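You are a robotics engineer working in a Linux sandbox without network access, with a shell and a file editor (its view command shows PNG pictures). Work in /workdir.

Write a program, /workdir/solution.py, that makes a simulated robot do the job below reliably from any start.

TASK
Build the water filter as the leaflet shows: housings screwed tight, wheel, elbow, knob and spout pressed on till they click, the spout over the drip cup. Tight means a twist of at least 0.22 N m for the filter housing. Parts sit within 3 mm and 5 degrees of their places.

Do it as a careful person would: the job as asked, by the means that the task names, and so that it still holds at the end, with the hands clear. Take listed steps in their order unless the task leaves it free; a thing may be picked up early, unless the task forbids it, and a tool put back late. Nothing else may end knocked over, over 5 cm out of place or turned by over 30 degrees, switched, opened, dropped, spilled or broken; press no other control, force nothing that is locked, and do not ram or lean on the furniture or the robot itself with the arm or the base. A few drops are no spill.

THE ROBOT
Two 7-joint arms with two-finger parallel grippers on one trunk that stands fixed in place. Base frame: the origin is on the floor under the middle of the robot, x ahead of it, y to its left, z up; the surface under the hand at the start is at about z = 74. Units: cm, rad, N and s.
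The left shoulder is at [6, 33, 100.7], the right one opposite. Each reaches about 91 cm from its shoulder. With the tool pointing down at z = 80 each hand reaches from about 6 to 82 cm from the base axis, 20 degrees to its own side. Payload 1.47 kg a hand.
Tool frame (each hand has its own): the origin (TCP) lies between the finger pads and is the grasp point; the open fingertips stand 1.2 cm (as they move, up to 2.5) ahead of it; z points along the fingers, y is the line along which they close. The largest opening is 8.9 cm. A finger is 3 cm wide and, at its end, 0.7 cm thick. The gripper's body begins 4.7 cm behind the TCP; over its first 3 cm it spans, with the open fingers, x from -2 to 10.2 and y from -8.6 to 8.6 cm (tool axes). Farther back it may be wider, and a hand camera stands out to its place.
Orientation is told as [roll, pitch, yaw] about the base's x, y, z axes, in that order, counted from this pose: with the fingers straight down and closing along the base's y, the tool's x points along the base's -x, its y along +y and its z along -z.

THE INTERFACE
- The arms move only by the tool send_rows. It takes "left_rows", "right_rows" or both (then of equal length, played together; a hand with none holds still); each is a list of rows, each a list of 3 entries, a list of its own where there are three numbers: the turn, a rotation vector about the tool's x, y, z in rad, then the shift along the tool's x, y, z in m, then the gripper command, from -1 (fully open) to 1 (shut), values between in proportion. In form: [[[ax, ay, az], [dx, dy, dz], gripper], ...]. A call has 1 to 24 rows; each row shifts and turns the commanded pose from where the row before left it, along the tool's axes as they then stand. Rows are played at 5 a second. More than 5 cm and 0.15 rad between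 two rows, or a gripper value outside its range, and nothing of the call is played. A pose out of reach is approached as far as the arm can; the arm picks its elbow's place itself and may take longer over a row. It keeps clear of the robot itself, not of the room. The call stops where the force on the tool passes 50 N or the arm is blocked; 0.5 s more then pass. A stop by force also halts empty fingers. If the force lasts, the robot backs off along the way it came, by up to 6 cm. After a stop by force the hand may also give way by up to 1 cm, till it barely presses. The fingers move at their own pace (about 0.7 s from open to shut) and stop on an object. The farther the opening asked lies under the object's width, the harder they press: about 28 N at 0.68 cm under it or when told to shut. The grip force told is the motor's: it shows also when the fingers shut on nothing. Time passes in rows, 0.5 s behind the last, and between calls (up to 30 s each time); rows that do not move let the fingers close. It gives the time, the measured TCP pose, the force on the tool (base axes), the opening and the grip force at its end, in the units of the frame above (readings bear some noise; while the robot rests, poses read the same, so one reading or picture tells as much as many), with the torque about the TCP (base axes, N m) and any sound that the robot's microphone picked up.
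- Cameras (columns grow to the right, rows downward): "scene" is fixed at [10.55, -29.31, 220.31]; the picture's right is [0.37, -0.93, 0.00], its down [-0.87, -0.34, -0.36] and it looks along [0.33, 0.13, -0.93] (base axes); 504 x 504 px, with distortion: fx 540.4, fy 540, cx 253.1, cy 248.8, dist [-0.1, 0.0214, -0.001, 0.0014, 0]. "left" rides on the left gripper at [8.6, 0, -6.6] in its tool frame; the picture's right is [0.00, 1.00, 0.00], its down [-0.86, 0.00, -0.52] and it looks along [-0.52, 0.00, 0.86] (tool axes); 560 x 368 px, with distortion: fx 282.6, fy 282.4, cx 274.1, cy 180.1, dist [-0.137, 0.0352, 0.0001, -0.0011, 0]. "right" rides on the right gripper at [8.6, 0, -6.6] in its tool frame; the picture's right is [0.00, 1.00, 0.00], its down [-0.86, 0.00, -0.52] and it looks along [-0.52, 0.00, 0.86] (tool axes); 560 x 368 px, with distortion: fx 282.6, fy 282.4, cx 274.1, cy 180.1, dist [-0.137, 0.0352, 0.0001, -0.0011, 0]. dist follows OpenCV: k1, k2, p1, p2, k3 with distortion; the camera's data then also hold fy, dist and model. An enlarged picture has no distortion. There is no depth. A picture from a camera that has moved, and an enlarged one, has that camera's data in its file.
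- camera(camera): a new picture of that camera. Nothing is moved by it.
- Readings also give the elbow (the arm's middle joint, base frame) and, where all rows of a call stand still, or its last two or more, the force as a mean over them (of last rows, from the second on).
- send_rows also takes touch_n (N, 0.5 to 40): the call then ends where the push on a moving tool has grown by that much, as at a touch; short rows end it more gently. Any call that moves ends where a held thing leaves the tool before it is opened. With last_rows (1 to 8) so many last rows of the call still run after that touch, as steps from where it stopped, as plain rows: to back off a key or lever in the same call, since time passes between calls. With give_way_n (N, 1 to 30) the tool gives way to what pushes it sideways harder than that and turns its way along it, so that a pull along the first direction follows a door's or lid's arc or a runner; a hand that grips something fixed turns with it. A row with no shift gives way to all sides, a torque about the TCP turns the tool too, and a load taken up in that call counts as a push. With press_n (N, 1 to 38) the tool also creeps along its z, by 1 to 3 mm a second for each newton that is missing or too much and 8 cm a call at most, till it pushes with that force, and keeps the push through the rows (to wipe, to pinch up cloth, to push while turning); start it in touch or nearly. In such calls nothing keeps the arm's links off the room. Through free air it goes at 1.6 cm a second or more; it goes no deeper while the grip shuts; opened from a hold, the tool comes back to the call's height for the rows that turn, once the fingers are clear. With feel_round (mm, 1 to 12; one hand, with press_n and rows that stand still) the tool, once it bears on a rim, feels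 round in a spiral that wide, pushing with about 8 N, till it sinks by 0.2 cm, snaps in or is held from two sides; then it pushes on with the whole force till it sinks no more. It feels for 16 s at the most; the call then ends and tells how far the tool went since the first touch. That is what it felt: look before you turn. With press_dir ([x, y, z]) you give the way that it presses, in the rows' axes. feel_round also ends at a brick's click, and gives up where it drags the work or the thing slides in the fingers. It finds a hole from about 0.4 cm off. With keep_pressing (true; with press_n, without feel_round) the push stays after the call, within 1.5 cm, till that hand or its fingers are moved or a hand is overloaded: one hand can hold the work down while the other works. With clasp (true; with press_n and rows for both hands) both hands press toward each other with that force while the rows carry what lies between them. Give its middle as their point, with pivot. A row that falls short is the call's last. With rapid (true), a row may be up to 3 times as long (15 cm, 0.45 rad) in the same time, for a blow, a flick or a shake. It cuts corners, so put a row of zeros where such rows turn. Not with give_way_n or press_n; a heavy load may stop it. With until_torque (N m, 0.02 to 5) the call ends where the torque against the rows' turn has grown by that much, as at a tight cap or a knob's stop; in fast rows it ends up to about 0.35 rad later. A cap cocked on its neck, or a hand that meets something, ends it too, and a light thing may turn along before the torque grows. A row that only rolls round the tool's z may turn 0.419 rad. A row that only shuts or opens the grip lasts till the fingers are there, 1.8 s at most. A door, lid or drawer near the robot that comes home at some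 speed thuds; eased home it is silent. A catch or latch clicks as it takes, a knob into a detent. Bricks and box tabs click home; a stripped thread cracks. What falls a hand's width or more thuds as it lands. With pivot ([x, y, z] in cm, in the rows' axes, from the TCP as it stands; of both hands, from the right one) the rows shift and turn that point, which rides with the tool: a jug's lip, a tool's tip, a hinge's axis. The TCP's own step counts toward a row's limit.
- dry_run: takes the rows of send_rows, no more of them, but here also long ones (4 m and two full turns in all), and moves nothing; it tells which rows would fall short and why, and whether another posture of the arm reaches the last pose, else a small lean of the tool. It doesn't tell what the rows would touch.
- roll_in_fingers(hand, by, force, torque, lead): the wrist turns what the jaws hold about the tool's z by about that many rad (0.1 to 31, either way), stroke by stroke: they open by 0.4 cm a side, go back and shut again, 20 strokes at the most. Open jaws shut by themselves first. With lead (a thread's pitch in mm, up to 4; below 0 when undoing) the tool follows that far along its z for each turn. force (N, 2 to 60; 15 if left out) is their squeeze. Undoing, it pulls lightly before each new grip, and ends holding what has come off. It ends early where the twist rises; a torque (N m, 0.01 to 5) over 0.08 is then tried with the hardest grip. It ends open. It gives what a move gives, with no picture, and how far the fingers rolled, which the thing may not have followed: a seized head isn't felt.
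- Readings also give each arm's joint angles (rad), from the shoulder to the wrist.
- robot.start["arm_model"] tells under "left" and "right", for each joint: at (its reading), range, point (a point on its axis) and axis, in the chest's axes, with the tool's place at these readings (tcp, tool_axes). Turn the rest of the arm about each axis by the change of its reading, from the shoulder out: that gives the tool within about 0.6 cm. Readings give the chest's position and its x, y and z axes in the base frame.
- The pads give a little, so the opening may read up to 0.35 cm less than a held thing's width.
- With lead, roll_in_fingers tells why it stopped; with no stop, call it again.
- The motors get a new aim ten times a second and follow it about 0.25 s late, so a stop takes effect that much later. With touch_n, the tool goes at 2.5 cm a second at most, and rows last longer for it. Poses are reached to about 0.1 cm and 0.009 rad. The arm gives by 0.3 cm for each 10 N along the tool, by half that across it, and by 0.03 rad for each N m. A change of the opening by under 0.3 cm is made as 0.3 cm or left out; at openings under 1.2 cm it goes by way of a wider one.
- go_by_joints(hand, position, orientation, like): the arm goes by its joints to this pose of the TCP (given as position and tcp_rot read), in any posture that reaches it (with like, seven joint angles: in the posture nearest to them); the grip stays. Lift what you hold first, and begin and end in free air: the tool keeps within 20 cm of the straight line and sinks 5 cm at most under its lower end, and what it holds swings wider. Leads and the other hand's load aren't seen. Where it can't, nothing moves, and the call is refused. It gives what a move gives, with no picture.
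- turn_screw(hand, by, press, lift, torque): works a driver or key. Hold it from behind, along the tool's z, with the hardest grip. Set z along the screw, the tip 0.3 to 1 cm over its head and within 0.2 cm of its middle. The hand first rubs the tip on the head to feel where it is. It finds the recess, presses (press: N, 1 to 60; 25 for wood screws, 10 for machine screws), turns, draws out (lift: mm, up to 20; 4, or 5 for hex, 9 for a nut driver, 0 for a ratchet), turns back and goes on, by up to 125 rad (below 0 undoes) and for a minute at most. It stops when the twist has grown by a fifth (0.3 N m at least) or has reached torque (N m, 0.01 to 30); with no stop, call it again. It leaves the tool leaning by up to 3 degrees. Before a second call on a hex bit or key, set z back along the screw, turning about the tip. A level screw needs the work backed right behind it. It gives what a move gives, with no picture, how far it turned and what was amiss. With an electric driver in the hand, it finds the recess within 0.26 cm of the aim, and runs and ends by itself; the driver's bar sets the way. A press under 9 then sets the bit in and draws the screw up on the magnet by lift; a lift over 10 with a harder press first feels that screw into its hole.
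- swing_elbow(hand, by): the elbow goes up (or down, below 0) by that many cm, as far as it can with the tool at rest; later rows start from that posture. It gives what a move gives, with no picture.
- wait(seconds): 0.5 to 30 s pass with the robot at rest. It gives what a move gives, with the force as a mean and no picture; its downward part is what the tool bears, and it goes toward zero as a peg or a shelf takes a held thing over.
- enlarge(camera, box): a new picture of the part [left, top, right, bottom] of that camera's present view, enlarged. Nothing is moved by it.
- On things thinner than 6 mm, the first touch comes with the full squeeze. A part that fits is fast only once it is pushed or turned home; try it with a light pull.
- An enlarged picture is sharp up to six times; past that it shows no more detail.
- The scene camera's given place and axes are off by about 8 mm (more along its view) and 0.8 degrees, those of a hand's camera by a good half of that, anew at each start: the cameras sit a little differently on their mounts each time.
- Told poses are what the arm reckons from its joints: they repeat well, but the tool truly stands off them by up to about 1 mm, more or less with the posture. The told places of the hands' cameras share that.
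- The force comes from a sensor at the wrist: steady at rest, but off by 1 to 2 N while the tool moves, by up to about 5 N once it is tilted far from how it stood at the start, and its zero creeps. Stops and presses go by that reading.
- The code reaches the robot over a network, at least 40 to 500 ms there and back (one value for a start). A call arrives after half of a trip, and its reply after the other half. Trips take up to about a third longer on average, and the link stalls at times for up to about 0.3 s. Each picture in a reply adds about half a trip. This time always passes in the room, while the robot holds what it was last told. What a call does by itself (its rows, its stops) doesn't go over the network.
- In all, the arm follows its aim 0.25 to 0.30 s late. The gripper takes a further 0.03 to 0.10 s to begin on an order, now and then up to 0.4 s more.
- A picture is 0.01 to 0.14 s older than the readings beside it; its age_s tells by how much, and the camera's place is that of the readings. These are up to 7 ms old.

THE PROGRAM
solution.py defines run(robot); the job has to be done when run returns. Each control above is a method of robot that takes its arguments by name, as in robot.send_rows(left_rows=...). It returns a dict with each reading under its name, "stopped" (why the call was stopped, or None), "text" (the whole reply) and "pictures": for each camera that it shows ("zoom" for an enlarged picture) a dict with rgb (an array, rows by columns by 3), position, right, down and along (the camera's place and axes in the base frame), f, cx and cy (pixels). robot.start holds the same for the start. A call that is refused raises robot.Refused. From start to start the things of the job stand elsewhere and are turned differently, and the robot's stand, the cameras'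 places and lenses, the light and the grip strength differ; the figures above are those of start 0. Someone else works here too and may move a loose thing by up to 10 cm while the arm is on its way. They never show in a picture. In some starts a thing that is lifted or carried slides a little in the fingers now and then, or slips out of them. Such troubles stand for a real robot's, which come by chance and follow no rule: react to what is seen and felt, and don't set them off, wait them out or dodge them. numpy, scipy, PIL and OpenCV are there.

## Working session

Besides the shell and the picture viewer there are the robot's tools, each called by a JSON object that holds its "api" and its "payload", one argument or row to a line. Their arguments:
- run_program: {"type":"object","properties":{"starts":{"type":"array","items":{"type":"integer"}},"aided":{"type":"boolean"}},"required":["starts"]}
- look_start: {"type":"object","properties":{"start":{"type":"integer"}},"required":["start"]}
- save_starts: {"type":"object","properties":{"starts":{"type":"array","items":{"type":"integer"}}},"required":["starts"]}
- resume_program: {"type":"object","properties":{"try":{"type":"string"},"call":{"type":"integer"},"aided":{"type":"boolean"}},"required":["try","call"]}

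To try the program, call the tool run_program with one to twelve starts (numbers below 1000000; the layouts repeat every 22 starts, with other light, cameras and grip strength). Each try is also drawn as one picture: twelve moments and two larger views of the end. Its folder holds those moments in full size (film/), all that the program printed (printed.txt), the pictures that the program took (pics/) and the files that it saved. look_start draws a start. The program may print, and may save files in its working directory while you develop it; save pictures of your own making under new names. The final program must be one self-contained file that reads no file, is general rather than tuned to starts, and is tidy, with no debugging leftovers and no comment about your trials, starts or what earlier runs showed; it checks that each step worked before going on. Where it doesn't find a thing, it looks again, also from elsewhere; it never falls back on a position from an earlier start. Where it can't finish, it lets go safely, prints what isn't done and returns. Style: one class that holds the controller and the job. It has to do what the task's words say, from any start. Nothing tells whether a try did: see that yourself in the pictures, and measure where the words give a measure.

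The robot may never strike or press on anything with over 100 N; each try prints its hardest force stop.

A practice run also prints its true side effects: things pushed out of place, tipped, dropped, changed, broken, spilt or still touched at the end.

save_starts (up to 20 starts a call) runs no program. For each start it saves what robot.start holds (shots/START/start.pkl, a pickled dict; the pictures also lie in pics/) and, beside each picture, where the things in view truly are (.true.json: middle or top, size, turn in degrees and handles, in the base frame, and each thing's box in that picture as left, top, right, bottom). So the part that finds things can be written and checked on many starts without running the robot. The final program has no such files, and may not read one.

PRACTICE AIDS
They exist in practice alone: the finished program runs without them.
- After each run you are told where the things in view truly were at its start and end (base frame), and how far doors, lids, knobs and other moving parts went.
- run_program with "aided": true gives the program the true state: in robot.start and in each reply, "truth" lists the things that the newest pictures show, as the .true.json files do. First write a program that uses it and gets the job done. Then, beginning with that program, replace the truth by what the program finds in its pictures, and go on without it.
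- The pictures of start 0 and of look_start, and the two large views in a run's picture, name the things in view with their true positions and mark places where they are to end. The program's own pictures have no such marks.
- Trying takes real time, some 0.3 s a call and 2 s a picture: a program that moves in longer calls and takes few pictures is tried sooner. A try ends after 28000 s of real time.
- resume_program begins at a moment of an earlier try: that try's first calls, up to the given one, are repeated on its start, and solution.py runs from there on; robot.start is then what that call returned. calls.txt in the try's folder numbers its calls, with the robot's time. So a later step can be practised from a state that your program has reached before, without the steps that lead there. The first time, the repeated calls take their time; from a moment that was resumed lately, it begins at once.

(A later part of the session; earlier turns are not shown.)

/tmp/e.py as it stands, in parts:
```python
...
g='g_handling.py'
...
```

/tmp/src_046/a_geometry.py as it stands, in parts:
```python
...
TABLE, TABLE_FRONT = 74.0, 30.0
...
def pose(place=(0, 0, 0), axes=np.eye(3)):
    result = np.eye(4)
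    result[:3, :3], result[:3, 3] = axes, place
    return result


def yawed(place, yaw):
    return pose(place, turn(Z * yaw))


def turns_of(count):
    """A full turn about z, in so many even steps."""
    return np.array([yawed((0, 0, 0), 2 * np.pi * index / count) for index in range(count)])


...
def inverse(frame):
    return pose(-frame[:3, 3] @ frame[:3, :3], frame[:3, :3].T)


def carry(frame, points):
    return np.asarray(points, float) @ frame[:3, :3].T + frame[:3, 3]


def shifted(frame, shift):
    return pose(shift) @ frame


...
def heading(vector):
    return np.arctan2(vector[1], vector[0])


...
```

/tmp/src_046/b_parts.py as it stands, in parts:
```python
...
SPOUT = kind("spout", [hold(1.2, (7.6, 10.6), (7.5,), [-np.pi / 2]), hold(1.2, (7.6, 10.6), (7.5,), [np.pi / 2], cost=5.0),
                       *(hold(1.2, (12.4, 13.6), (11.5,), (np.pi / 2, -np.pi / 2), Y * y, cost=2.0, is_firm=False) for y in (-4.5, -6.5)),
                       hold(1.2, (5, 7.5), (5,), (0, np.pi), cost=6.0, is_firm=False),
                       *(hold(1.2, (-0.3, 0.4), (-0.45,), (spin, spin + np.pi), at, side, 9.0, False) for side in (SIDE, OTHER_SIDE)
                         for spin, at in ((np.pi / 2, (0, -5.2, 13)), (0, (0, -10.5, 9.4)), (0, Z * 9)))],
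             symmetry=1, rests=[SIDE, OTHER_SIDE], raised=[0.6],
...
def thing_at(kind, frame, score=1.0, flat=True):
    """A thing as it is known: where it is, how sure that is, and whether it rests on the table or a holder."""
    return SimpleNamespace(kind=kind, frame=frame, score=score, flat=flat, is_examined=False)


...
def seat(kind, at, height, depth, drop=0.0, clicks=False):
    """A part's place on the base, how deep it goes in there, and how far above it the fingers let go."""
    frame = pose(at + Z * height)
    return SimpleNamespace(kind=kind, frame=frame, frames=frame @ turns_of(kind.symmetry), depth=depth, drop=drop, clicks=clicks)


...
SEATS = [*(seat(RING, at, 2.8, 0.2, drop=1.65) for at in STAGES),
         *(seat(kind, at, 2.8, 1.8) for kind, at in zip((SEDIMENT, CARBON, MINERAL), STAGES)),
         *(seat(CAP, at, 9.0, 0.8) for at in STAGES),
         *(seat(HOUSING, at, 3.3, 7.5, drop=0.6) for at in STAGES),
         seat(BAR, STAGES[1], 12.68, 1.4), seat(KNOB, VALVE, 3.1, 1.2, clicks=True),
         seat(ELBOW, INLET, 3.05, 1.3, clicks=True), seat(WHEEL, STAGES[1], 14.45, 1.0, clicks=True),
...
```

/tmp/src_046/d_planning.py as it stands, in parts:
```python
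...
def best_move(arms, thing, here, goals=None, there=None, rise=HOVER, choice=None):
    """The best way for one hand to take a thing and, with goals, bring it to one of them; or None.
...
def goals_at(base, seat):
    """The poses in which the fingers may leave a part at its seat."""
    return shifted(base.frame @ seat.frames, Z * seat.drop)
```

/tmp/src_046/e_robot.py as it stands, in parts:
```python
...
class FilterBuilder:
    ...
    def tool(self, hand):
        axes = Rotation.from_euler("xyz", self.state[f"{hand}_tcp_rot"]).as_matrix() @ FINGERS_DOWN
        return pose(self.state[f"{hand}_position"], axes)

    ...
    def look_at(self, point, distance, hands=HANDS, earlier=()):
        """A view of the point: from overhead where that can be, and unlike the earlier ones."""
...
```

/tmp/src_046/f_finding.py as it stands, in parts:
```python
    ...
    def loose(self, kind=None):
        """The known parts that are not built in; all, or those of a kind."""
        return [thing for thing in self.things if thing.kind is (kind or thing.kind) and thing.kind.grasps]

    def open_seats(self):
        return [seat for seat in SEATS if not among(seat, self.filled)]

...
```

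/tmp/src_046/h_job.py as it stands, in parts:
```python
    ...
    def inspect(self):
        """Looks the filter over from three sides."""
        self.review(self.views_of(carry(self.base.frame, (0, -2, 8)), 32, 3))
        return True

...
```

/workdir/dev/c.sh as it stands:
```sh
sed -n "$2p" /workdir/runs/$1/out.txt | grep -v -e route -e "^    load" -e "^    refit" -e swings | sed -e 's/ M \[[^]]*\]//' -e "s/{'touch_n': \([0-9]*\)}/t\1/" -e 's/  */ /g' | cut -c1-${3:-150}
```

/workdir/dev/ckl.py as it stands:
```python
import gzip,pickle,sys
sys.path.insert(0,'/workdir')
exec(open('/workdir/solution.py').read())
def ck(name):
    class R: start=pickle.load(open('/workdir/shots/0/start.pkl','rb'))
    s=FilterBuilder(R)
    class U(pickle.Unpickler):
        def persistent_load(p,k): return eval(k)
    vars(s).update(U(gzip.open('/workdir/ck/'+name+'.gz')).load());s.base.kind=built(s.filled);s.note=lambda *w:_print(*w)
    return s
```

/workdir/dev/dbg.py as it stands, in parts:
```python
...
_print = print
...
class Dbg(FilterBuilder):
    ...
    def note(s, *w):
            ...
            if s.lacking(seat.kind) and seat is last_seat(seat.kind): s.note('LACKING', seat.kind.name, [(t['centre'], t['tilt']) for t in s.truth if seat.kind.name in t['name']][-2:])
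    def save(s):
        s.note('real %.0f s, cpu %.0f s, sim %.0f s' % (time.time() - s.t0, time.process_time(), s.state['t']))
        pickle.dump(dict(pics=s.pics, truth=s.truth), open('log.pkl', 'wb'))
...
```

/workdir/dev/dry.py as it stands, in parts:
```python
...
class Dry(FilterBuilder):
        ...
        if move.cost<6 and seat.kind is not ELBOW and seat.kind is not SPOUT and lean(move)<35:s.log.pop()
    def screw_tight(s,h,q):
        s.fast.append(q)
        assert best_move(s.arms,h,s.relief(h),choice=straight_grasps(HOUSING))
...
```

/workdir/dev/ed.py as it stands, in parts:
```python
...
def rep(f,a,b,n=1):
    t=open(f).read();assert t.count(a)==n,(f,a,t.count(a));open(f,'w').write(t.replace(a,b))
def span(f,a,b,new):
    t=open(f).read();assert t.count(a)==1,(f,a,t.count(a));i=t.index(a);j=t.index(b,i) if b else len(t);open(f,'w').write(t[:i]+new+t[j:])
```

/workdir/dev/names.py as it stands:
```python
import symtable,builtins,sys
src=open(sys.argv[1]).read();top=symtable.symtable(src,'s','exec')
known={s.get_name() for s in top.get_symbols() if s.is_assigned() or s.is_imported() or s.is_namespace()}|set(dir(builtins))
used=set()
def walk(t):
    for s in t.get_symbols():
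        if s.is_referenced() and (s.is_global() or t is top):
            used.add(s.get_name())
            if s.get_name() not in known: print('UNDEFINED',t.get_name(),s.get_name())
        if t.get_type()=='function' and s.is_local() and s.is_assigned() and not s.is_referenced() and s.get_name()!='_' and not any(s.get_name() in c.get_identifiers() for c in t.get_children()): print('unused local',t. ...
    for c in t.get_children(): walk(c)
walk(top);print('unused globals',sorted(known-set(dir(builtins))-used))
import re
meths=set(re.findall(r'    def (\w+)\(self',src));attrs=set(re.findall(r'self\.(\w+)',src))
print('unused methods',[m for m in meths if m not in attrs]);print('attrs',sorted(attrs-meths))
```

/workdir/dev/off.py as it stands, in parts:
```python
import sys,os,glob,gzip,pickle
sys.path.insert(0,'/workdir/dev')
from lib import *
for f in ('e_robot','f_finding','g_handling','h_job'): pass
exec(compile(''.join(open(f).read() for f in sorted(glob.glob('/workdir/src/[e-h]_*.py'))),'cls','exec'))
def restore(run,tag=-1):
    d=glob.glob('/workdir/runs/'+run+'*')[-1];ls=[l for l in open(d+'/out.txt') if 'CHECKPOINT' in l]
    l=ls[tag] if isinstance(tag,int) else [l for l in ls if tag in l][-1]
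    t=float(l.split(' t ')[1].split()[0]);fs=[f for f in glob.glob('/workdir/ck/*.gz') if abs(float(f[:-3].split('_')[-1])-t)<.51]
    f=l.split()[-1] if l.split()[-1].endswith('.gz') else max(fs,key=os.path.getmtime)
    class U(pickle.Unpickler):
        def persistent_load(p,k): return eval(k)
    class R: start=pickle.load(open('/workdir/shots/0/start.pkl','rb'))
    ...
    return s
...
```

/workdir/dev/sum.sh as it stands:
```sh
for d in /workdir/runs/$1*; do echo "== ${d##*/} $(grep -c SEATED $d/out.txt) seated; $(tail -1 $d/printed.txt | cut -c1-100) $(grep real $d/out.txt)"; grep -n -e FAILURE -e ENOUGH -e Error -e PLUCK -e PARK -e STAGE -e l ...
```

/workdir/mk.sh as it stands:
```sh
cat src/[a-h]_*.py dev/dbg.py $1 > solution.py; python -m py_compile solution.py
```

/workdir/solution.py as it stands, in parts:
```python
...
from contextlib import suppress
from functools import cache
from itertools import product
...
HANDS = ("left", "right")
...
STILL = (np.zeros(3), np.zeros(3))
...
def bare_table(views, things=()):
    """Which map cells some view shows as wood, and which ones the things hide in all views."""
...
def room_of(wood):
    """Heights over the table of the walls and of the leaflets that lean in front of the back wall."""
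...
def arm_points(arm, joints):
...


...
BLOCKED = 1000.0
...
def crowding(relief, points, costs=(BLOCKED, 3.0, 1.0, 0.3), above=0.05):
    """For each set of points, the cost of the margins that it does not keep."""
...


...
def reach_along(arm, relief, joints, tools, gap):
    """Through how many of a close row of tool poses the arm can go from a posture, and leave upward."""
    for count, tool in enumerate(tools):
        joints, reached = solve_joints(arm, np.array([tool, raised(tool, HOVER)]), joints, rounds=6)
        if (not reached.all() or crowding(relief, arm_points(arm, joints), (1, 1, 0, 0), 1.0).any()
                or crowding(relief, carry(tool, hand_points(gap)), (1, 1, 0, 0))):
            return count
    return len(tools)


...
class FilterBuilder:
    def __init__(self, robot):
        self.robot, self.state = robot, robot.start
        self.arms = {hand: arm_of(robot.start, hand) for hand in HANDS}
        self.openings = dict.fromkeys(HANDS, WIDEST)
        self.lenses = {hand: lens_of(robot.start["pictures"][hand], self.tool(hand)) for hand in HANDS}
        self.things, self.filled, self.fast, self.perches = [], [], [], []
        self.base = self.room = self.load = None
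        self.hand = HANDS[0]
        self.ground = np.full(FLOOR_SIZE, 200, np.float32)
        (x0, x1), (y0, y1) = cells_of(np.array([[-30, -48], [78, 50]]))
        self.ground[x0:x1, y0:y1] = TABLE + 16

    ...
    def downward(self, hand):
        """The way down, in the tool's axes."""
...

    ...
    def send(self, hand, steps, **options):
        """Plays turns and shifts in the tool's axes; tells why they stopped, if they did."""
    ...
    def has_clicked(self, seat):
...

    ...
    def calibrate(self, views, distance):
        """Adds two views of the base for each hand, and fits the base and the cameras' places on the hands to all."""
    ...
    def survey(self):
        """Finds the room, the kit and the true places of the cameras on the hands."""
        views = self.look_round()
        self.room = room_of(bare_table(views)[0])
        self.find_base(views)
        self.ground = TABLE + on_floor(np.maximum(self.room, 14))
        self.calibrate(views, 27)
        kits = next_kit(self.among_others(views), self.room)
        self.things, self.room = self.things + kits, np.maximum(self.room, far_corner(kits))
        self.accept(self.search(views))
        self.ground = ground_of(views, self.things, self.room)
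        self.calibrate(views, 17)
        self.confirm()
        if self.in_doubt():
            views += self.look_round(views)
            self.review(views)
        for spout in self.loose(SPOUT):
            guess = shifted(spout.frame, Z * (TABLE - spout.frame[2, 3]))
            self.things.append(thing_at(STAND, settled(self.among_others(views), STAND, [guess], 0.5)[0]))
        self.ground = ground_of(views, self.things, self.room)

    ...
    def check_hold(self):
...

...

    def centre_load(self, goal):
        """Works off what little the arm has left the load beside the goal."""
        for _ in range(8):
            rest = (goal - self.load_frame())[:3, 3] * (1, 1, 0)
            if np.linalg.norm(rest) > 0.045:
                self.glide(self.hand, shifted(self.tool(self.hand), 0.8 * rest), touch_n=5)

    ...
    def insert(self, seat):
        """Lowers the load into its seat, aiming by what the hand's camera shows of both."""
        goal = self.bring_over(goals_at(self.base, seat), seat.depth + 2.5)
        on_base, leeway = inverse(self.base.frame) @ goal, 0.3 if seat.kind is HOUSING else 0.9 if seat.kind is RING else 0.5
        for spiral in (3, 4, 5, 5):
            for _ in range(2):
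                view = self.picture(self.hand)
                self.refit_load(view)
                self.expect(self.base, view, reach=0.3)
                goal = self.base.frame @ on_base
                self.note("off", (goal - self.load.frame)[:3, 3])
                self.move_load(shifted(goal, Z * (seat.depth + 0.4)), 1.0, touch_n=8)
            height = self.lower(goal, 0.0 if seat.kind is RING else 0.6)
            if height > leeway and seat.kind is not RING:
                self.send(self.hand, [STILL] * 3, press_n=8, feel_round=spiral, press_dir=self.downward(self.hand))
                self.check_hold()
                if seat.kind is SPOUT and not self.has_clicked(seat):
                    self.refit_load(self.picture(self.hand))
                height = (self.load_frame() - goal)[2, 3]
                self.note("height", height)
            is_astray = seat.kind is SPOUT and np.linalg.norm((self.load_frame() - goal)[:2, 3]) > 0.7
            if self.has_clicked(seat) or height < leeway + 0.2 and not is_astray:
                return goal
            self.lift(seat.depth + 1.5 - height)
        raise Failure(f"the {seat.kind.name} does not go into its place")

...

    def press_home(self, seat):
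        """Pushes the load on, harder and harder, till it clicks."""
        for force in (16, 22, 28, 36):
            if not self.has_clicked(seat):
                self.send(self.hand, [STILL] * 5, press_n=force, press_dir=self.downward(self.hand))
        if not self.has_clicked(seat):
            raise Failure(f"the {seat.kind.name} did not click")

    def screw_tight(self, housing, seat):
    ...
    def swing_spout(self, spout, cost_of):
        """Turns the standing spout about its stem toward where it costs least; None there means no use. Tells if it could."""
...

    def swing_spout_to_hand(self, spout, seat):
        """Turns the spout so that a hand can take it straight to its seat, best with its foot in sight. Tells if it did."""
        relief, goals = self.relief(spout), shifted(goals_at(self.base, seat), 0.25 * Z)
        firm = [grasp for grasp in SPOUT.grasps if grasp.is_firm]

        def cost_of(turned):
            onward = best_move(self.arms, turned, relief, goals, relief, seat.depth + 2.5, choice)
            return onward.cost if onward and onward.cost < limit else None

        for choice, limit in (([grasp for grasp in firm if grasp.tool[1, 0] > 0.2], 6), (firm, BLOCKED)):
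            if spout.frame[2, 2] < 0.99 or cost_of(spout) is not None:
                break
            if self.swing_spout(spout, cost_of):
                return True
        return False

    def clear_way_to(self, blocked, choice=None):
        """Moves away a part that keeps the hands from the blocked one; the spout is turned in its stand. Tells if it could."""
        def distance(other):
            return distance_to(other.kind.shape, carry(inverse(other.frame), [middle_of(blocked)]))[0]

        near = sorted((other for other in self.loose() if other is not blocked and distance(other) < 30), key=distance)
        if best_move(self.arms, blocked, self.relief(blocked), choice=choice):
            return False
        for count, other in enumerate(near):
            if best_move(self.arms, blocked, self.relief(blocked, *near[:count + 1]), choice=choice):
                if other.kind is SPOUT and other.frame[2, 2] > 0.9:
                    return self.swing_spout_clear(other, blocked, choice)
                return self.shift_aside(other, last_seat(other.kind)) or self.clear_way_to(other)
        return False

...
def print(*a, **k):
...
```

```bash
cd /workdir/dev; cat > t4.py <<'EOF'
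from ckl import *
from ckl import _print
s=ck('31_35_102_35_5_86_1108')
sp=s.loose(SPOUT)[0]; seat=SEATS[-1]
relief, goals = s.relief(sp), shifted(goals_at(s.base, seat), 0.25 * Z)
firm = [g for g in SPOUT.grasps if g.is_firm]
pref=[g for g in firm if g.tool[1,0]>.2]
_print([(round(g.cost,1),g.tool[1,0].round(2),g.tool[:3,3].round(1)) for g in pref])
for k in range(-24,24):
    t=thing_at(SPOUT,sp.frame@turns_of(48)[k])
    r=[best_move(s.arms,t,relief,goals,relief,seat.depth+2.5,c) for c in (pref,firm)]
    _print(k,round(np.degrees(heading(-t.frame[:3,1]))),[m and (round(m.cost,1),m.hand,round(m.grasp.tool[1,0],2)) for m in r])
EOF
python t4.py
```

```text
[(np.float64(0.0), np.float64(1.0), array([ 0.,  0., 10.])), (np.float64(0.4), np.float64(1.0), array([ 0. , -0.7, 10. ])), (np.float64(0.6), np.float64(0.97), array([ 0. , -0.5, 10.3])), (np.float64(0.9), np.float64(0.97), array([-0. ,  0.5, 10.3])), (np.float64(1.1), np.float64(0.97), array([ 0. , -1.2, 10.3])), (np.float64(1.4), np.float64(0.97), array([-0. ,  1.2, 10.3])), (np.float64(1.4), np.float64(0.87), array([-0. ,  0.7, 10.4])), (np.float64(1.7), np.float64(0.71), array([-0. ,  0.7, 10.4])), (np.float64(2.1), np.float64(0.87), array([-0. ,  1.4, 10.4])), (np.float64(2.4), np.float64(0.71), array([-0. ,  1.4, 10.4])), (np.float64(2.4), np.float64(0.5), array([-0. ,  0.6, 10.1])), (np.float64(2.4), np.float64(0.5), array([-0. ,  1.4, 10.1])), (np.float64(2.7), np.float64(0.26), array([-0. ,  0.7,  9.6])), (np.float64(2.9), np.float64(0.26), array([-0. ,  1.4,  9.6])), (np.float64(3.6), np.float64(0.26), array([-0. ,  2.2,  9.6])), (np.float64(3.6), np.float64(0.5), array([-0. ,  2.1, 10.1]))]
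-24 -32 [(np.float64(2.8), 'right', np.float64(0.71)), (np.float64(2.8), 'right', np.float64(0.71))]
-23 -24 [(np.float64(4.4), 'right', np.float64(0.5)), (np.float64(4.4), 'right', np.float64(0.5))]
-22 -17 [(np.float64(11.3), 'right', np.float64(0.26)), (np.float64(10.3), 'right', np.float64(-0.5))]
-21 -9 [None, None]
-20 -2 [None, None]
-19 6 [None, None]
-18 13 [None, None]
-17 21 [None, None]
-16 28 [None, None]
-15 36 [None, (np.float64(9.9), 'right', np.float64(-0.97))]
-14 43 [None, (np.float64(7.2), 'right', np.float64(-0.97))]
-13 51 [None, (np.float64(6.9), 'right', np.float64(-0.97))]
-12 58 [None, (np.float64(6.2), 'right', np.float64(-0.97))]
-11 66 [None, (np.float64(6.2), 'right', np.float64(-0.97))]
-10 73 [None, (np.float64(6.0), 'right', np.float64(-0.97))]
-9 81 [None, (np.float64(6.0), 'right', np.float64(-0.97))]
-8 88 [None, (np.float64(6.0), 'right', np.float64(-0.97))]
-7 96 [None, (np.float64(6.2), 'right', np.float64(-0.97))]
-6 103 [None, (np.float64(6.2), 'right', np.float64(-0.97))]
-5 111 [None, (np.float64(6.2), 'right', np.float64(-0.97))]
-4 118 [None, (np.float64(6.2), 'right', np.float64(-0.97))]
-3 126 [None, (np.float64(6.2), 'right', np.float64(-0.97))]
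-2 133 [None, (np.float64(6.7), 'right', np.float64(-0.97))]
-1 141 [None, (np.float64(7.9), 'right', np.float64(-0.97))]
0 148 [(np.float64(6.7), 'right', np.float64(0.97)), (np.float64(6.7), 'right', np.float64(0.97))]
1 156 [(np.float64(6.1), 'right', np.float64(0.97)), (np.float64(6.1), 'right', np.float64(0.97))]
2 163 [(np.float64(16.7), 'right', np.float64(0.97)), (np.float64(16.7), 'right', np.float64(0.97))]
3 171 [None, None]
4 178 [None, None]
5 -174 [None, None]
6 -167 [None, None]
7 -159 [None, None]
8 -152 [None, None]
9 -144 [(np.float64(4.9), 'right', np.float64(0.97)), (np.float64(4.9), 'right', np.float64(0.97))]
10 -137 [(np.float64(2.2), 'right', np.float64(0.97)), (np.float64(2.2), 'right', np.float64(0.97))]
11 -129 [(np.float64(1.7), 'right', np.float64(0.97)), (np.float64(1.7), 'right', np.float64(0.97))]
12 -122 [(np.float64(1.2), 'right', np.float64(0.97)), (np.float64(1.2), 'right', np.float64(0.97))]
13 -114 [(np.float64(1.2), 'right', np.float64(0.97)), (np.float64(1.2), 'right', np.float64(0.97))]
14 -107 [(np.float64(1.0), 'right', np.float64(0.97)), (np.float64(1.0), 'right', np.float64(0.97))]
15 -99 [(np.float64(1.0), 'right', np.float64(0.97)), (np.float64(1.0), 'right', np.float64(0.97))]
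16 -92 [(np.float64(1.0), 'right', np.float64(0.97)), (np.float64(1.0), 'right', np.float64(0.97))]
17 -84 [(np.float64(1.2), 'right', np.float64(0.97)), (np.float64(1.2), 'right', np.float64(0.97))]
18 -77 [(np.float64(1.2), 'right', np.float64(0.97)), (np.float64(1.2), 'right', np.float64(0.97))]
19 -69 [(np.float64(1.2), 'right', np.float64(0.97)), (np.float64(1.2), 'right', np.float64(0.97))]
20 -62 [(np.float64(1.2), 'right', np.float64(0.97)), (np.float64(1.2), 'right', np.float64(0.97))]
21 -54 [(np.float64(1.2), 'right', np.float64(0.97)), (np.float64(1.2), 'right', np.float64(0.97))]
22 -47 [(np.float64(1.7), 'right', np.float64(0.97)), (np.float64(1.7), 'right', np.float64(0.97))]
23 -39 [(np.float64(2.1), 'right', np.float64(0.87)), (np.float64(2.1), 'right', np.float64(0.87))]
```

```bash
cd /workdir/dev; cat > e75.py <<'EOF'
from ed import *
span(G, '    def press_home(self, seat):', '    def screw_tight(', '''    def press_home(self, seat):
        """Pushes the load on, harder and harder, till it clicks; the tall spout may cant, and is worked straight."""
        pushes = ((16, 0), (22, 0), (22, 3), (28, 5)) if seat.kind is SPOUT else ((16, 0), (22, 0), (28, 0), (36, 0))
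        for force, spiral in pushes:
            if not self.has_clicked(seat):
                self.push(force, spiral)

''')
rep(G, '''                self.send(self.hand, [STILL] * 3, press_n=8, feel_round=spiral, press_dir=self.downward(self.hand))
                self.check_hold()
''', '''                self.push(8, spiral)
''')
rep(G, '''    def centre_load(self, goal):''', '''    def push(self, force, spiral):
        """Presses the load down; with a spiral (in mm), it first feels round for the way in."""
        options = {"feel_round": spiral} if spiral else {}
        self.send(self.hand, [STILL] * (3 if spiral else 5), press_n=force, press_dir=self.downward(self.hand), **options)
        self.check_hold()

    def centre_load(self, goal):''')
span(H, '    def swing_spout_to_hand(', '    def clear_way_to(', '''    def swing_spout_to_hand(self, spout, seat):
        """Turns the spout so that a hand can take it straight to its seat, best with its foot in sight. Tells if it did."""
        relief, goals = self.relief(spout), shifted(goals_at(self.base, seat), 0.25 * Z)
        firm = [grasp for grasp in SPOUT.grasps if grasp.is_firm]
        aims = [([grasp for grasp in firm if grasp.tool[1, 0] > 0.2], 7), (firm, BLOCKED)]

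        def cost_of(turned, choice, limit):
            onward = best_move(self.arms, turned, relief, goals, relief, seat.depth + 2.5, choice)
            return onward.cost if onward and onward.cost < limit else None

        for choice, limit in aims[self.spout_swings >= 2:]:
            if spout.frame[2, 2] < 0.99 or cost_of(spout, choice, limit + 4) is not None:
                break
            if self.swing_spout(spout, partial(cost_of, choice=choice, limit=limit)):
                self.spout_swings += 1
                return True
        return False

''')
rep(A, 'from functools import cache', 'from functools import cache, partial')
rep(E, '''        self.hand = HANDS[0]
''', '''        self.hand, self.spout_swings = HANDS[0], 0
''')
rep(F, '''        self.calibrate(views, 27)
        kits''', '''        self.calibrate(views, 27)
        self.room = room_of(bare_table(views)[0])
        kits''')
rep(D, '''crowding(relief, arm_points(arm, joints), (1, 1, 0, 0), 1.0).any()''', '''crowding(relief, arm_points(arm, joints), (1, 1, 1, 0), 1.0).any()''')
EOF
python e75.py; cat ed.py; cat dry.sh; grep -n "def dry" -A3 dry.py | head; cd ..; sh mk.sh dev/x0.py; python dev/names.py solution.py | grep UNDEF
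```

```text
import os
os.chdir('/workdir/src')
A,B,C,D,E,F,G,H=sorted(f for f in os.listdir('.') if f.endswith('.py'))
def rep(f,a,b,n=1):
    t=open(f).read();assert t.count(a)==n,(f,a,t.count(a));open(f,'w').write(t.replace(a,b))
def span(f,a,b,new):
    t=open(f).read();assert t.count(a)==1,(f,a,t.count(a));i=t.index(a);j=t.index(b,i) if b else len(t);open(f,'w').write(t[:i]+new+t[j:])
export OMP_NUM_THREADS=1; cd /workdir/dev; (timeout 570 python dry.py "${1:-range(22,32)}" > /tmp/w1 2>&1 & timeout 570 python dry.py "${2:-range(32,42)}" > /tmp/w2 2>&1; wait); cat /tmp/w1 /tmp/w2
```

{"api": "resume_program", "payload": {
  "try": "runs/046_start98",
  "call": 506,
  "aided": true
}}

```text
start 98: the program ran to its end; ended at 1186 s after 31 calls; force stops 0; side effects: none; picture: runs/050_start98/film.png
truly, at the start (base frame, cm): water filter base middle [49.5, 1.7, 76.4], turned -172.0 degrees; sealing ring middle [60.8, 31.5, 75.4], turned 68.0 degrees; sediment cartridge middle [74.0, 9.2, 77.5], turned 4.0 degrees; cartridge cap middle [66.0, -13.3, 75.1], turned -150.0 degrees; sealing ring middle [58.0, 24.6, 75.4], turned 68.0 degrees; carbon cartridge middle [72.2, 36.3, 77.5], turned 15.0 degrees; cartridge cap middle [84.1, -33.6, 75.1], turned -143.0 degrees; sealing ring middle [55.3, 17.6, 75.4], turned 68.0 degrees; mineral cartridge middle [45.7, 22.9, 77.5], turned -135.0 degrees; cartridge cap middle [90.3, -43.3, 75.1], turned -47.0 degrees; top bar middle [74.7, -6.6, 75.4], turned -77.0 degrees; spout collar middle [53.0, -17.5, 75.0], turned -96.0 degrees; drip cup middle [48.0, -43.1, 75.1], turned 97.0 degrees; drip grid middle [56.2, -36.9, 75.3], turned -166.0 degrees; filter housing middle [43.1, 34.8,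 76.7], turned 115.0 degrees; filter housing middle [74.9, 25.1, 76.7], turned 83.0 degrees
truly, at the end (base frame, cm): water filter base middle [49.6, 1.9, 76.4], turned -173.0 degrees; sealing ring middle [44.3, -3.0, 77.0], turned -150.0 degrees; sediment cartridge middle [60.8, -0.9, 80.3], turned 101.0 degrees; cartridge cap middle [60.8, -1.0, 84.1], turned -67.0 degrees; sealing ring middle [60.8, -0.8, 77.0], turned -151.0 degrees; carbon cartridge middle [52.6, -1.9, 80.3], turned 127.0 degrees; cartridge cap middle [52.6, -2.0, 84.1], turned -151.0 degrees; sealing ring middle [52.6, -1.9, 77.0], turned -136.0 degrees; mineral cartridge middle [44.3, -3.0, 80.3], turned 23.0 degrees; cartridge cap middle [44.4, -3.1, 84.1], turned -1.0 degrees; top bar middle [52.6, -1.8, 88.1], turned 7.0 degrees; spout collar middle [36.7, -5.4, 77.8], turned 122.0 degrees; drip cup middle [35.4, 5.1, 75.9], turned 135.0 degrees; drip grid middle [35.5, 5.1, 76.5], turned -83.0 degrees; filter housing middle [60.8, -0.8, 82.7], turned 39.0 degrees; filter housing middle [52.6, -1.9, 82.7], turned 125.0 degrees
The water filter is built.
```

```bash
cd /workdir; sh dev/c.sh 050_start98 1,80 200; sh dev/dry.sh
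```

```text
 restored /workdir/ck/31_35_102_35_5_86_1108.gz 31_35_102_35_5_86_1108
 TAKE spout right cost 6.7 lean 15 w 1.2 [ 69.76 -44.28 74.62]
507 send r p [35.45 4.92 86.36] F [ 0.6 0.2 -0.6] g 3.57 0.0 
508 go_b r p [ 60.39 -9.17 125.31] F [ 0.4 -0.4 -0.6] g 3.57 0.1 
509 go_b r p [ 68.83 -43.58 91.98] F [ 0.3 0.3 -0.6] g 3.57 0.0 
510 pic 0 right
511 send r t12 p [ 68.52 -43.47 88.39] F [ 0.2 0.3 -0.2] g 3.57 0.0 
512 send r t6 p [ 68.6 -43.34 84.86] F [0.6 0.3 0. ] g 3.57 0.1 
513 send r p [ 68.73 -43.32 85.01] F [ 0.9 -0.1 0.1] g 1.2 27.8 
514 send r t15 p [ 68.65 -43.3 91.91] F [ 0.4 0.3 -1.1] g 1.2 27.6 
515 go_b r p [35.76 -9.04 97.91] F [ 0.4 0.3 -1.1] g 1.2 28.0 
516 go_b r p [36.68 -4.27 91.94] F [ 0.5 0.7 -1.3] g 1.2 28.1 
517 pic 1 right
 off [ 0.02 0.07 -4.66]
518 send r t8 p [36.66 -4.22 89.59] F [ 0.3 0.5 -1.2] g 1.2 27.6 
519 pic 2 right
 off [-0.01 0.01 -2.3 ]
520 send r t8 p [36.8 -4.29 89.56] F [ 0.6 0.5 -0.9] g 1.2 27.9 
521 send r t5 p [36.77 -4.14 87.72] F [ 0.7 -0.5 0. ] g 1.2 27.8 stopped in row 13 (right hand): TOUCH
 height [0.01 0.1 0.43]
522 send r {'press_n': 16} p [36.87 -4.13 87.66] F [-3. -5.4 16.1] g 1.2 27.5 
523 send r {'press_n': 22} p [36.9 -4.12 87.63] F [-3.8 -7. 20.7] g 1.2 28.1 
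524 send r {'press_n': 22, 'feel_round': 3} p [36.72 -4.53 87.44] F [0.1 1.8 6.1] g 1.2 27.7 the right tool went since the first touch: [-0.15, -0.44, -0.2]
525 send r {'press_n': 28, 'feel_round': 5} p [36.65 -4.52 87.22] F [0.3 0. 0.1] g 1.2 27.6 the right tool went since the first touch: [-0.08, 0.02, -0.21] heard: snap stopped in row 3 (right hand): i
526 send r p [36.65 -4.52 87.22] F [ 0.4 0.4 -0.6] g 3.57 0.1 
527 send r t6 p [36.68 -4.56 94.3 ] F [ 0.2 0.4 -0.4] g 3.57 0.1 
528 pic 3 right
 PLACED spout [13.61 2.01 2.9 ] tilt 0.1 yaw 5.6 0.69
 SEATED spout
529 send r p [36.67 -4.58 94.26] F [ 0.2 0.3 -0.7] g 3.57 0.1 
 CHECKPOINT spout call 529 t 1172.4 /workdir/ck/31_35_102_37_-5_94_1172.gz
530 go_b r p [ 44.93 0.43 104.3 ] F [ 0.4 0.3 -0.5] g 3.57 0.0 
531 pic 4 right
532 go_b r p [ 38.64 6.2 101.06] F [ 0.4 0.3 -0.4] g 3.57 0.0 
533 pic 5 right
534 go_b r p [ 49.86 -10.14 102.25] F [ 0.3 0.3 -0.3] g 3.57 0.1 
535 pic 6 right
536 go_b r p [ 30.93 -35.47 101.65] F [ 0.1 0.3 -0.8] g 3.57 0.1 
537 go_b l p [ 31.01 35.46 101.64] F [ 0.1 -0.1 0.7] g 5.17 0.0 
 real 68 s, cpu 10 s, sim 1186 s
22 17s [8, 21] barL3/45>(39,4,t0) cartL2/45 housL3/60 housR4/60 housL7/33 elboR11/15 elboL3/30 gridR2/30>(44,0,t0) spouR7/15
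23 25s [11, 21] barR2/15>(46,2,t0) ringL0/0>(38,18,t0) housL3/60 housL7/30 elboR3/0>(46,-1,t90) elboR10/15 elboL3/15 wheeR6/15 WEAKspouR2/15TURN68 spouR2/15
24 46s [12, 21] barL2/30>(45,2,t0) housL3/60 housL5/15>(37,-12,t90) housL3/60 FAIL loop
25 18s [12, 21] barR1/15>(45,4,t0) elboR10/15 elboL2/15 gridR2/15>(44,-0,t0) WEAKspouR2/0TURN-68 spouR1/15
26 29s [11, 21] barL2/30>(54,3,t0) housL3/60 housL3/60 WEAKspouR3/15TURN60 elboR9/0>(46,-1,t90) elboR10/15 elboL2/15 wheeR9/30 spouR2/15
27 29s [24, 21] housR3/45 housL6/33 spouR1/15TURN-30 elboR15/15 elboR2/15 spouR1/15TURN60 gridR2/15>(45,10,t0) spouR1/15
28 25s [12, 21] barL1/15>(39,-13,t0) housL2/60 housL8/33>(50,2,t90) housR2/60 FAIL loop
29 21s [11, 21] barL2/30>(44,-1,t0) ringL0/0>(52,11,t0) cartL2/45 capR4/45 housL3/60 housL9/30 WEAKspouR2/0TURN60 elboR11/45 elboL2/15 spouR1/15
30 20s [24, 21] housL3/45 elboR10/0 elboL2/15 WEAKspouR3/15TURN68 WEAKspouR3/30TURN15 cupR11/45 spouR9/15
31 22s [12, 21] housL7/33>(39,3,t90) housL3/60 elboR10/15 elboL2/15 spouR6/15
32 27s [24, 21] WEAKspouR2/0TURN22 capR4/60 housL3/60 housL6/30 elboR9/0 elboL5/0 WEAKspouR3/0TURN-90 spouR8/15
33 18s [24, 21] housL3/45 housL3/45 housL6/30>(43,-5,t90) housL3/60 elboL9/0 elboR2/15 WEAKspouR2/15TURN68 spouR2/15
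34 33s [23, 21] WEAKspouR3/15TURN60 capR5/60 housR2/60 housL6/30 elboR3/15>(46,10,t90) elboL9/0 elboR8/0 spouR2/15
35 30s [12, 21] barL2/15>(52,-0,t0) housL3/45 housL7/30 elboR14/15>(45,6,t90) elboR10/15 elboL2/15 WEAKspouR4/45TURN68 spouR6/15
36 33s [12, 21] barL2/15>(44,-0,t0) knobL2/15>(52,0,t0) capR4/45 housR3/60 housL7/33 elboR4/15>(46,2,t90) elboR10/15 elboL2/15 spouR7/15
37 33s [12, 21] elboR11/30>(43,-1,t90) cartL3/45 elboR10/15 elboL2/15 WEAKspouR2/0TURN60 spouR2/15
38 47s [12, 21] barR1/0>(44,-1,t0) housL2/60 housL3/60 housL6/15 elboR3/0>(46,2,t90) elboR10/15 elboL2/15 WEAKspouR3/0TURN-68 FAIL loop
39 48s [11, 21] housL9/30 housL6/15>(48,4,t90) housL2/60 elboR10/15 elboL3/15 WEAKspouR3/15TURN68 WEAKspouR3/15TURN15 FAIL loop
40 18s [9, 21] cartL3/45 capR9/60 housR3/60 housL3/60 housL9/15 FAIL loop
41 51s [12, 21] barL1/15>(46,-6,t0) capR3/45 housL6/47>(48,7,t90) housL3/60 WEAKspouR3/30TURN68 elboR6/15>(46,2,t90) elboR10/15 elboL2/15 WEAKspouR2/15TURN-68 WEAKspouR3/30TURN68 gridR1/15>(44,0,t0) spouR3/15
```

```bash
cd /workdir; for f in runs/04[0-6]*/out.txt runs/050*/out.txt; do grep -A1 -E "PLACED (spout \[|elbow \[-1[56])" $f | grep -v "^--" | grep -E "PLACED|TRUE" | tr -s ' ' | tr '\n' ' ' | sed "s|^|${f:5:12} |"; echo; done | grep PLACED | cut -c1-260
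```

```text
045_start88/  PLACED elbow [-16.19 0.59 2.89] tilt 0.3 yaw -0.3 0.82  PLACED spout [13.63 2.12 2.89] tilt 0.7 yaw -1.2 0.58 
045_start91/  PLACED elbow [-16.22 0.63 3.03] tilt 0.4 yaw -2.2 0.69  PLACED spout [13.54 1.9 2.56] tilt 0.7 yaw 1.2 0.76 
045_start92/  PLACED elbow [-16.26 0.62 3.02] tilt 0.4 yaw -3.0 0.69  PLACED spout [13.56 1.95 2.85] tilt 0.1 yaw 0.4 0.72 
045_start93/  PLACED elbow [-16.23 0.65 3.03] tilt 0.3 yaw -0.8 0.63  PLACED spout [13.62 1.91 2.55] tilt 0.5 yaw 1.0 0.7 
045_start96/  PLACED elbow [-16.26 0.63 3.05] tilt 0.5 yaw -2.5 0.65  PLACED spout [13.57 1.89 2.7 ] tilt 0.6 yaw -0.4 0.73 
045_start97/  PLACED elbow [-16.24 0.6 3. ] tilt 0.1 yaw -2.1 0.68  PLACED spout [13.5 1.89 2.57] tilt 0.7 yaw 1.7 0.71 
046_start100  PLACED elbow [-16.18 0.61 2.97] tilt 0.4 yaw -0.4 0.74  PLACED spout [13.55 1.86 2.61] tilt 0.8 yaw 1.4 0.67 
046_start101  PLACED elbow [-16.21 0.62 3.02] tilt 0.4 yaw -1.1 0.68  PLACED spout [13.62 1.88 2.49] tilt 0.6 yaw 0.5 0.75 
046_start102  PLACED elbow [-16.22 0.65 3.03] tilt 0.6 yaw -1.7 0.64  PLACED spout [13.44 2.04 2.74] tilt 0.3 yaw 2.0 0.73 
046_start103  PLACED elbow [-16.22 0.62 3.01] tilt 0.4 yaw -1.4 0.71  PLACED spout [13.66 1.86 2.47] tilt 0.6 yaw 4.9 0.7 
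046_start89/  PLACED elbow [-16.2 0.65 2.98] tilt 0.4 yaw -1.6 0.67  PLACED spout [13.55 1.92 2.76] tilt 0.3 yaw 1.7 0.73 
046_start90/  PLACED elbow [-16.23 0.6 3.02] tilt 0.2 yaw -2.3 0.65  PLACED spout [13.59 1.89 2.68] tilt 0.4 yaw 0.2 0.72 
046_start94/  PLACED elbow [-16.23 0.61 3.01] tilt 0.3 yaw -1.4 0.58  PLACED spout [13.56 1.75 2.31] tilt 1.2 yaw 0.9 0.7 
046_start95/  PLACED elbow [-16.22 0.61 2.99] tilt 0.1 yaw -1.9 0.7  PLACED spout [13.56 1.85 2.49] tilt 0.6 yaw 0.8 0.76 
046_start98/  PLACED elbow [-16.24 0.65 3.07] tilt 0.3 yaw -1.4 0.64 
046_start99/  PLACED elbow [-16.26 0.6 2.98] tilt 0.2 yaw -4.0 0.64  PLACED spout [13.65 1.85 2.47] tilt 0.8 yaw -0.8 0.69 
050_start98/  PLACED spout [13.61 2.01 2.9 ] tilt 0.1 yaw 5.6 0.69 
```

```bash
cd /workdir; cat dev/dry.py
```

```text
from off import *
def world(n,cls=FilterBuilder):
    class R: start=pickle.load(open('/workdir/shots/0/start.pkl','rb'))
    s=cls(R);d=pickle.load(open('/workdir/w/%d.pkl'%n,'rb'));s.ground,s.room=d['ground'],d['room']
    s.things=[thing_at([k for k in KINDS+[STAND,NEXT_KIT] if k.name==a][0],f,sc) for a,f,sc in d['things']];s.base=s.things[0];s.log=[]
    for t in s.loose(SPOUT):t.frame[2,3]=TABLE+.6
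    return s
def lean(m):return np.degrees(angle_between(m.frame[:3,:3]@m.grasp.tool[:3,2],-Z))
class Dry(FilterBuilder):
    def take(s,m):
        s.m=m;s.load=m.thing;m.thing.frame=m.frame;s.log.append('%s%s%s%.0f/%.0f'%('ROUGH'*m.grasp.is_rough+'WEAK'*(not m.grasp.is_firm),m.thing.kind.name.split()[-1][:4],m.hand[0].upper(),m.cost,lean(m)))
    def look_again(s,*a):pass
    def examine(s,f):s.things+=f
    def inspect(s):return True
    def turn_in_place(s,m,turns):
        s.take(m);m.thing.frame=m.thing.frame@turns[-1];s.load=None;s.log[-1]+='TURN%.0f'%np.degrees(heading(turns[-1][:,0]))
    def lift(s,r):pass
    def set_down(s,goals,depth=0):
        s.load.frame=goals[np.abs(goals-s.m.goal).sum((1,2)).argmin()];s.log[-1]+='>(%.0f,%.0f,t%.0f)'%(*s.load.frame[:2,3],np.degrees(angle_between(s.load.frame[:3,2],Z)));s.load=None
    def put_in(s,move):
        seat=move.seat
        s.take(move);s.load.frame=shifted(move.goal,-Z*(.25+seat.drop));s.fast+=[seat]*seat.clicks;s.load=None
        if move.cost<6 and seat.kind is not ELBOW and seat.kind is not SPOUT and lean(move)<35:s.log.pop()
    def screw_tight(s,h,q):
        s.fast.append(q)
        assert best_move(s.arms,h,s.relief(h),choice=straight_grasps(HOUSING))
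    def picture(s,h):pass
    def refit(s,*a):return True
    def persist(s,step,*a):
        for i in range(10):
            if step(*a):return
        raise Failure('loop')
    def survey(s):pass
if __name__=='__main__':
  for n in eval(sys.argv[1]):
    s=world(n,Dry);t=time.time()
    try:s.build()
    except Failure as e:s.log.append('FAIL %s'%e);show(s,'/workdir/v/f%d.png'%n)
    print(n,'%.0fs'%(time.time()-t),[len(p.frames) for p in s.perches],*s.log,flush=True)
```

```bash
cd /workdir; sed -i 's/    def examine(s,f):s.things+=f/    def examine(s,f):s.things+=f;f[0].is_examined=True/' dev/dry.py; cat > dev/truth_end.py <<'EOF'
def true_end(robot, out=None):
    """True poses of all parts, in the base's frame, from enlarged scene pictures."""
    import numpy as np
    p = robot.camera(camera='scene'); pic = p['pictures']['scene']; T = {}
    def add(r):
        for t in r.get('truth') or []: T[t['name'], tuple(t['centre'])] = t
    add(p)
    if not T: return
    b = [t for t in T.values() if 'filter base' in t['name']]
    if not b: print('no base', file=out); return
    b = b[0]; a = np.radians(b['yaw']); R = np.array([[np.cos(a), -np.sin(a), 0], [np.sin(a), np.cos(a), 0], [0, 0, 1]])
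    o = np.array([*b['centre'][:2], 74]) + R @ [0, 3.55, 0]
    for at in ((-16.2, 1.3, 5), (13.6, -3, 15), (16, -2.8, 4), (-2.5, .6, 16), (13.6, -8.4, 3)):
        d = o + R @ at - pic['position']; u = np.array([d @ pic['right'], d @ pic['down']]) / (d @ pic['along']) * pic['f'] + (pic['cx'], pic['cy'])
        add(robot.enlarge(camera='scene', box=[int(u[0] - 14), int(u[1] - 14), int(u[0] + 14), int(u[1] + 14)]))
    for t in T.values():
        if any(k in t['name'] for k in ('filter spout', 'elbow', 'knob', 'wheel', 'top bar')):
            print('END', t['name'], ((np.array(t['centre']) - o) @ R).round(2), 'z', np.round(np.array(t['foot_top_z']) - 74, 1), 'tilt', t['tilt'], 'yaw', (t['yaw'] - b['yaw'] + 180) % 360 - 180, file=out)
EOF
cat dev/truth_end.py > solution.py; echo 'def run(robot): true_end(robot)' >> solution.py; tail -2 runs/050_start98/calls.txt; head -3 runs/050_start98/calls.txt
```

```text
536 1185.5 s go_by_joints
537 1186.4 s go_by_joints
1 2.3 s go_by_joints
2 4.2 s go_by_joints
3 6.0 s go_by_joints
```

{"api": "resume_program", "payload": {
  "try": "runs/050_start98",
  "call": 537,
  "aided": true
}}

```text
start 98: the program ran to its end; ended at 1187 s after 6 calls; force stops 0; side effects: none; picture: runs/051_start98/film.png
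truly, at the start (base frame, cm): water filter base middle [49.5, 1.7, 76.4], turned -172.0 degrees; sealing ring middle [60.8, 31.5, 75.4], turned 68.0 degrees; sediment cartridge middle [74.0, 9.2, 77.5], turned 4.0 degrees; cartridge cap middle [66.0, -13.3, 75.1], turned -150.0 degrees; sealing ring middle [58.0, 24.6, 75.4], turned 68.0 degrees; carbon cartridge middle [72.2, 36.3, 77.5], turned 15.0 degrees; cartridge cap middle [84.1, -33.6, 75.1], turned -143.0 degrees; sealing ring middle [55.3, 17.6, 75.4], turned 68.0 degrees; mineral cartridge middle [45.7, 22.9, 77.5], turned -135.0 degrees; cartridge cap middle [90.3, -43.3, 75.1], turned -47.0 degrees; top bar middle [74.7, -6.6, 75.4], turned -77.0 degrees; spout collar middle [53.0, -17.5, 75.0], turned -96.0 degrees; drip cup middle [48.0, -43.1, 75.1], turned 97.0 degrees; drip grid middle [56.2, -36.9, 75.3], turned -166.0 degrees; filter housing middle [43.1, 34.8, 76.7], turned 115.0 degrees; filter housing middle [74.9, 25.1, 76.7], turned 83.0 degrees
truly, at the end (base frame, cm): water filter base middle [49.6, 1.9, 76.4], turned -173.0 degrees; sealing ring middle [44.3, -3.0, 77.0], turned -150.0 degrees; sediment cartridge middle [60.8, -0.9, 80.3], turned 101.0 degrees; cartridge cap middle [60.8, -1.0, 84.1], turned -67.0 degrees; sealing ring middle [60.8, -0.8, 77.0], turned -151.0 degrees; carbon cartridge middle [52.6, -1.9, 80.3], turned 127.0 degrees; cartridge cap middle [52.6, -2.0, 84.1], turned -151.0 degrees; sealing ring middle [52.6, -1.9, 77.0], turned -136.0 degrees; mineral cartridge middle [44.3, -3.0, 80.3], turned 23.0 degrees; cartridge cap middle [44.4, -3.1, 84.1], turned -1.0 degrees; top bar middle [52.6, -1.8, 88.1], turned 7.0 degrees; spout collar middle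 [36.7, -5.4, 77.8], turned 122.0 degrees; drip cup middle [35.4, 5.1, 75.9], turned 135.0 degrees; drip grid middle [35.5, 5.1, 76.5], turned -83.0 degrees; filter housing middle [60.8, -0.8, 82.7], turned 39.0 degrees; filter housing middle [52.6, -1.9, 82.7], turned 125.0 degrees
END top bar [-2.53  0.49 14.1 ] z [12.7 15.5] tilt 0 yaw -180.0
```

```bash
cd /workdir; cat > solution.py <<'EOF'
import numpy as np
def run(robot):
    p = robot.camera(camera='scene'); pic = p['pictures']['scene']
    print([t['name'] for t in p['truth']])
    d = np.array([36.3,-2,89.5]) - pic['position']; u = np.array([d @ pic['right'], d @ pic['down']]) / (d @ pic['along']) * pic['f'] + (pic['cx'], pic['cy'])
    r = robot.enlarge(camera='scene', box=[int(u[0] - 24), int(u[1] - 24), int(u[0] + 24), int(u[1] + 24)])
    print(u, [t['name'] for t in r.get('truth')])
    print(r['truth'][0])
EOF
```

```text
(no output)
```

{"api": "resume_program", "payload": {
  "try": "runs/050_start98",
  "call": 537,
  "aided": true
}}

```text
start 98: the program ran to its end; ended at 1187 s after 2 calls; force stops 0; side effects: none; picture: runs/052_start98/film.png
truly, at the start (base frame, cm): water filter base middle [49.5, 1.7, 76.4], turned -172.0 degrees; sealing ring middle [60.8, 31.5, 75.4], turned 68.0 degrees; sediment cartridge middle [74.0, 9.2, 77.5], turned 4.0 degrees; cartridge cap middle [66.0, -13.3, 75.1], turned -150.0 degrees; sealing ring middle [58.0, 24.6, 75.4], turned 68.0 degrees; carbon cartridge middle [72.2, 36.3, 77.5], turned 15.0 degrees; cartridge cap middle [84.1, -33.6, 75.1], turned -143.0 degrees; sealing ring middle [55.3, 17.6, 75.4], turned 68.0 degrees; mineral cartridge middle [45.7, 22.9, 77.5], turned -135.0 degrees; cartridge cap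 middle [90.3, -43.3, 75.1], turned -47.0 degrees; top bar middle [74.7, -6.6, 75.4], turned -77.0 degrees; spout collar middle [53.0, -17.5, 75.0], turned -96.0 degrees; drip cup middle [48.0, -43.1, 75.1], turned 97.0 degrees; drip grid middle [56.2, -36.9, 75.3], turned -166.0 degrees; filter housing middle [43.1, 34.8, 76.7], turned 115.0 degrees; filter housing middle [74.9, 25.1, 76.7], turned 83.0 degrees
truly, at the end (base frame, cm): water filter base middle [49.6, 1.9, 76.4], turned -173.0 degrees; sealing ring middle [44.3, -3.0, 77.0], turned -150.0 degrees; sediment cartridge middle [60.8, -0.9, 80.3], turned 101.0 degrees; cartridge cap middle [60.8, -1.0, 84.1], turned -67.0 degrees; sealing ring middle [60.8, -0.8, 77.0], turned -151.0 degrees; carbon cartridge middle [52.6, -1.9, 80.3], turned 127.0 degrees; cartridge cap middle [52.6, -2.0, 84.1], turned -151.0 degrees; sealing ring middle [52.6, -1.9, 77.0], turned -136.0 degrees; mineral cartridge middle [44.3, -3.0, 80.3], turned 23.0 degrees; cartridge cap middle [44.4, -3.1, 84.1], turned -1.0 degrees; top bar middle [52.6, -1.8, 88.1], turned 7.0 degrees; spout collar middle [36.7, -5.4, 77.8], turned 122.0 degrees; drip cup middle [35.4, 5.1, 75.9], turned 135.0 degrees; drip grid middle [35.5, 5.1, 76.5], turned -83.0 degrees; filter housing middle [60.8, -0.8, 82.7], turned 39.0 degrees; filter housing middle [52.6, -1.9, 82.7], turned 125.0 degrees
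['water filter base', 'sealing ring', 'sediment cartridge', 'cartridge cap', 'sealing ring', 'carbon cartridge', 'cartridge cap', 'sealing ring', 'mineral cartridge', 'cartridge cap', 'top bar', 'spout collar', 'drip cup', 'drip grid', 'filter housing', 'filter housing']
[200.2704593  346.53532497] ['water filter base', 'sealing ring', 'sediment cartridge', 'cartridge cap', 'sealing ring', 'carbon cartridge', 'cartridge cap', 'sealing ring', 'mineral cartridge', 'cartridge cap', 'top bar', 'spout collar', 'drip cup', 'drip grid', 'filter housing', 'filter housing']
{'name': 'water filter base', 'centre': [49.6, 1.9, 76.4], 'size': [36.0, 16.6, 4.8], 'yaw': -173.0, 'tilt': 0, 'foot_top_z': [74.0, 78.8]}
```

```bash
cd /workdir; rm dev/truth_end.py; python - <<'EOF'
s=open('dev/dbg.py').read()
s=s.replace('''    def save(s):''','''    def inspect(s):
        r = super().inspect()
        if s.truth and not s.open_seats(): s.true_end()
        return r
    def true_end(s):
        for name, spots in (('filter spout', ((28, -4, 8), (20, -18, 8), (32, -10, 8))), ('inlet elbow', ((-28, 1, 3), (-22, -12, 3)))):
            for at in spots:
                with suppress(Failure): s.look_at(carry(s.base.frame, at), 20)
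                T = {t['name']: t for t in s.last_truth}
                if name in T and 'water filter base' in T:
                    b, t = T['water filter base'], T[name]
                    B = yawed((*b['centre'][:2], TABLE), np.radians(b['yaw'])) @ pose((0, 3.55, 0))
                    s.note('END', name, carry(inverse(B), t['centre']), 'z', np.array(t['foot_top_z']) - 74, 'tilt', t['tilt'], 'yaw', (t['yaw'] - b['yaw'] + 180) % 360 - 180)
                    break
    def save(s):''')
open('dev/dbg.py','w').write(s)
EOF
sh mk.sh dev/x0.py; sed -i 's/-e "height of"/-e "height of" -e END -e "PLACED spout .1" -e "PLACED elbow .-1[56]"/; s/ -e REFUSED//' dev/sum.sh
```

```text
(no output)
```

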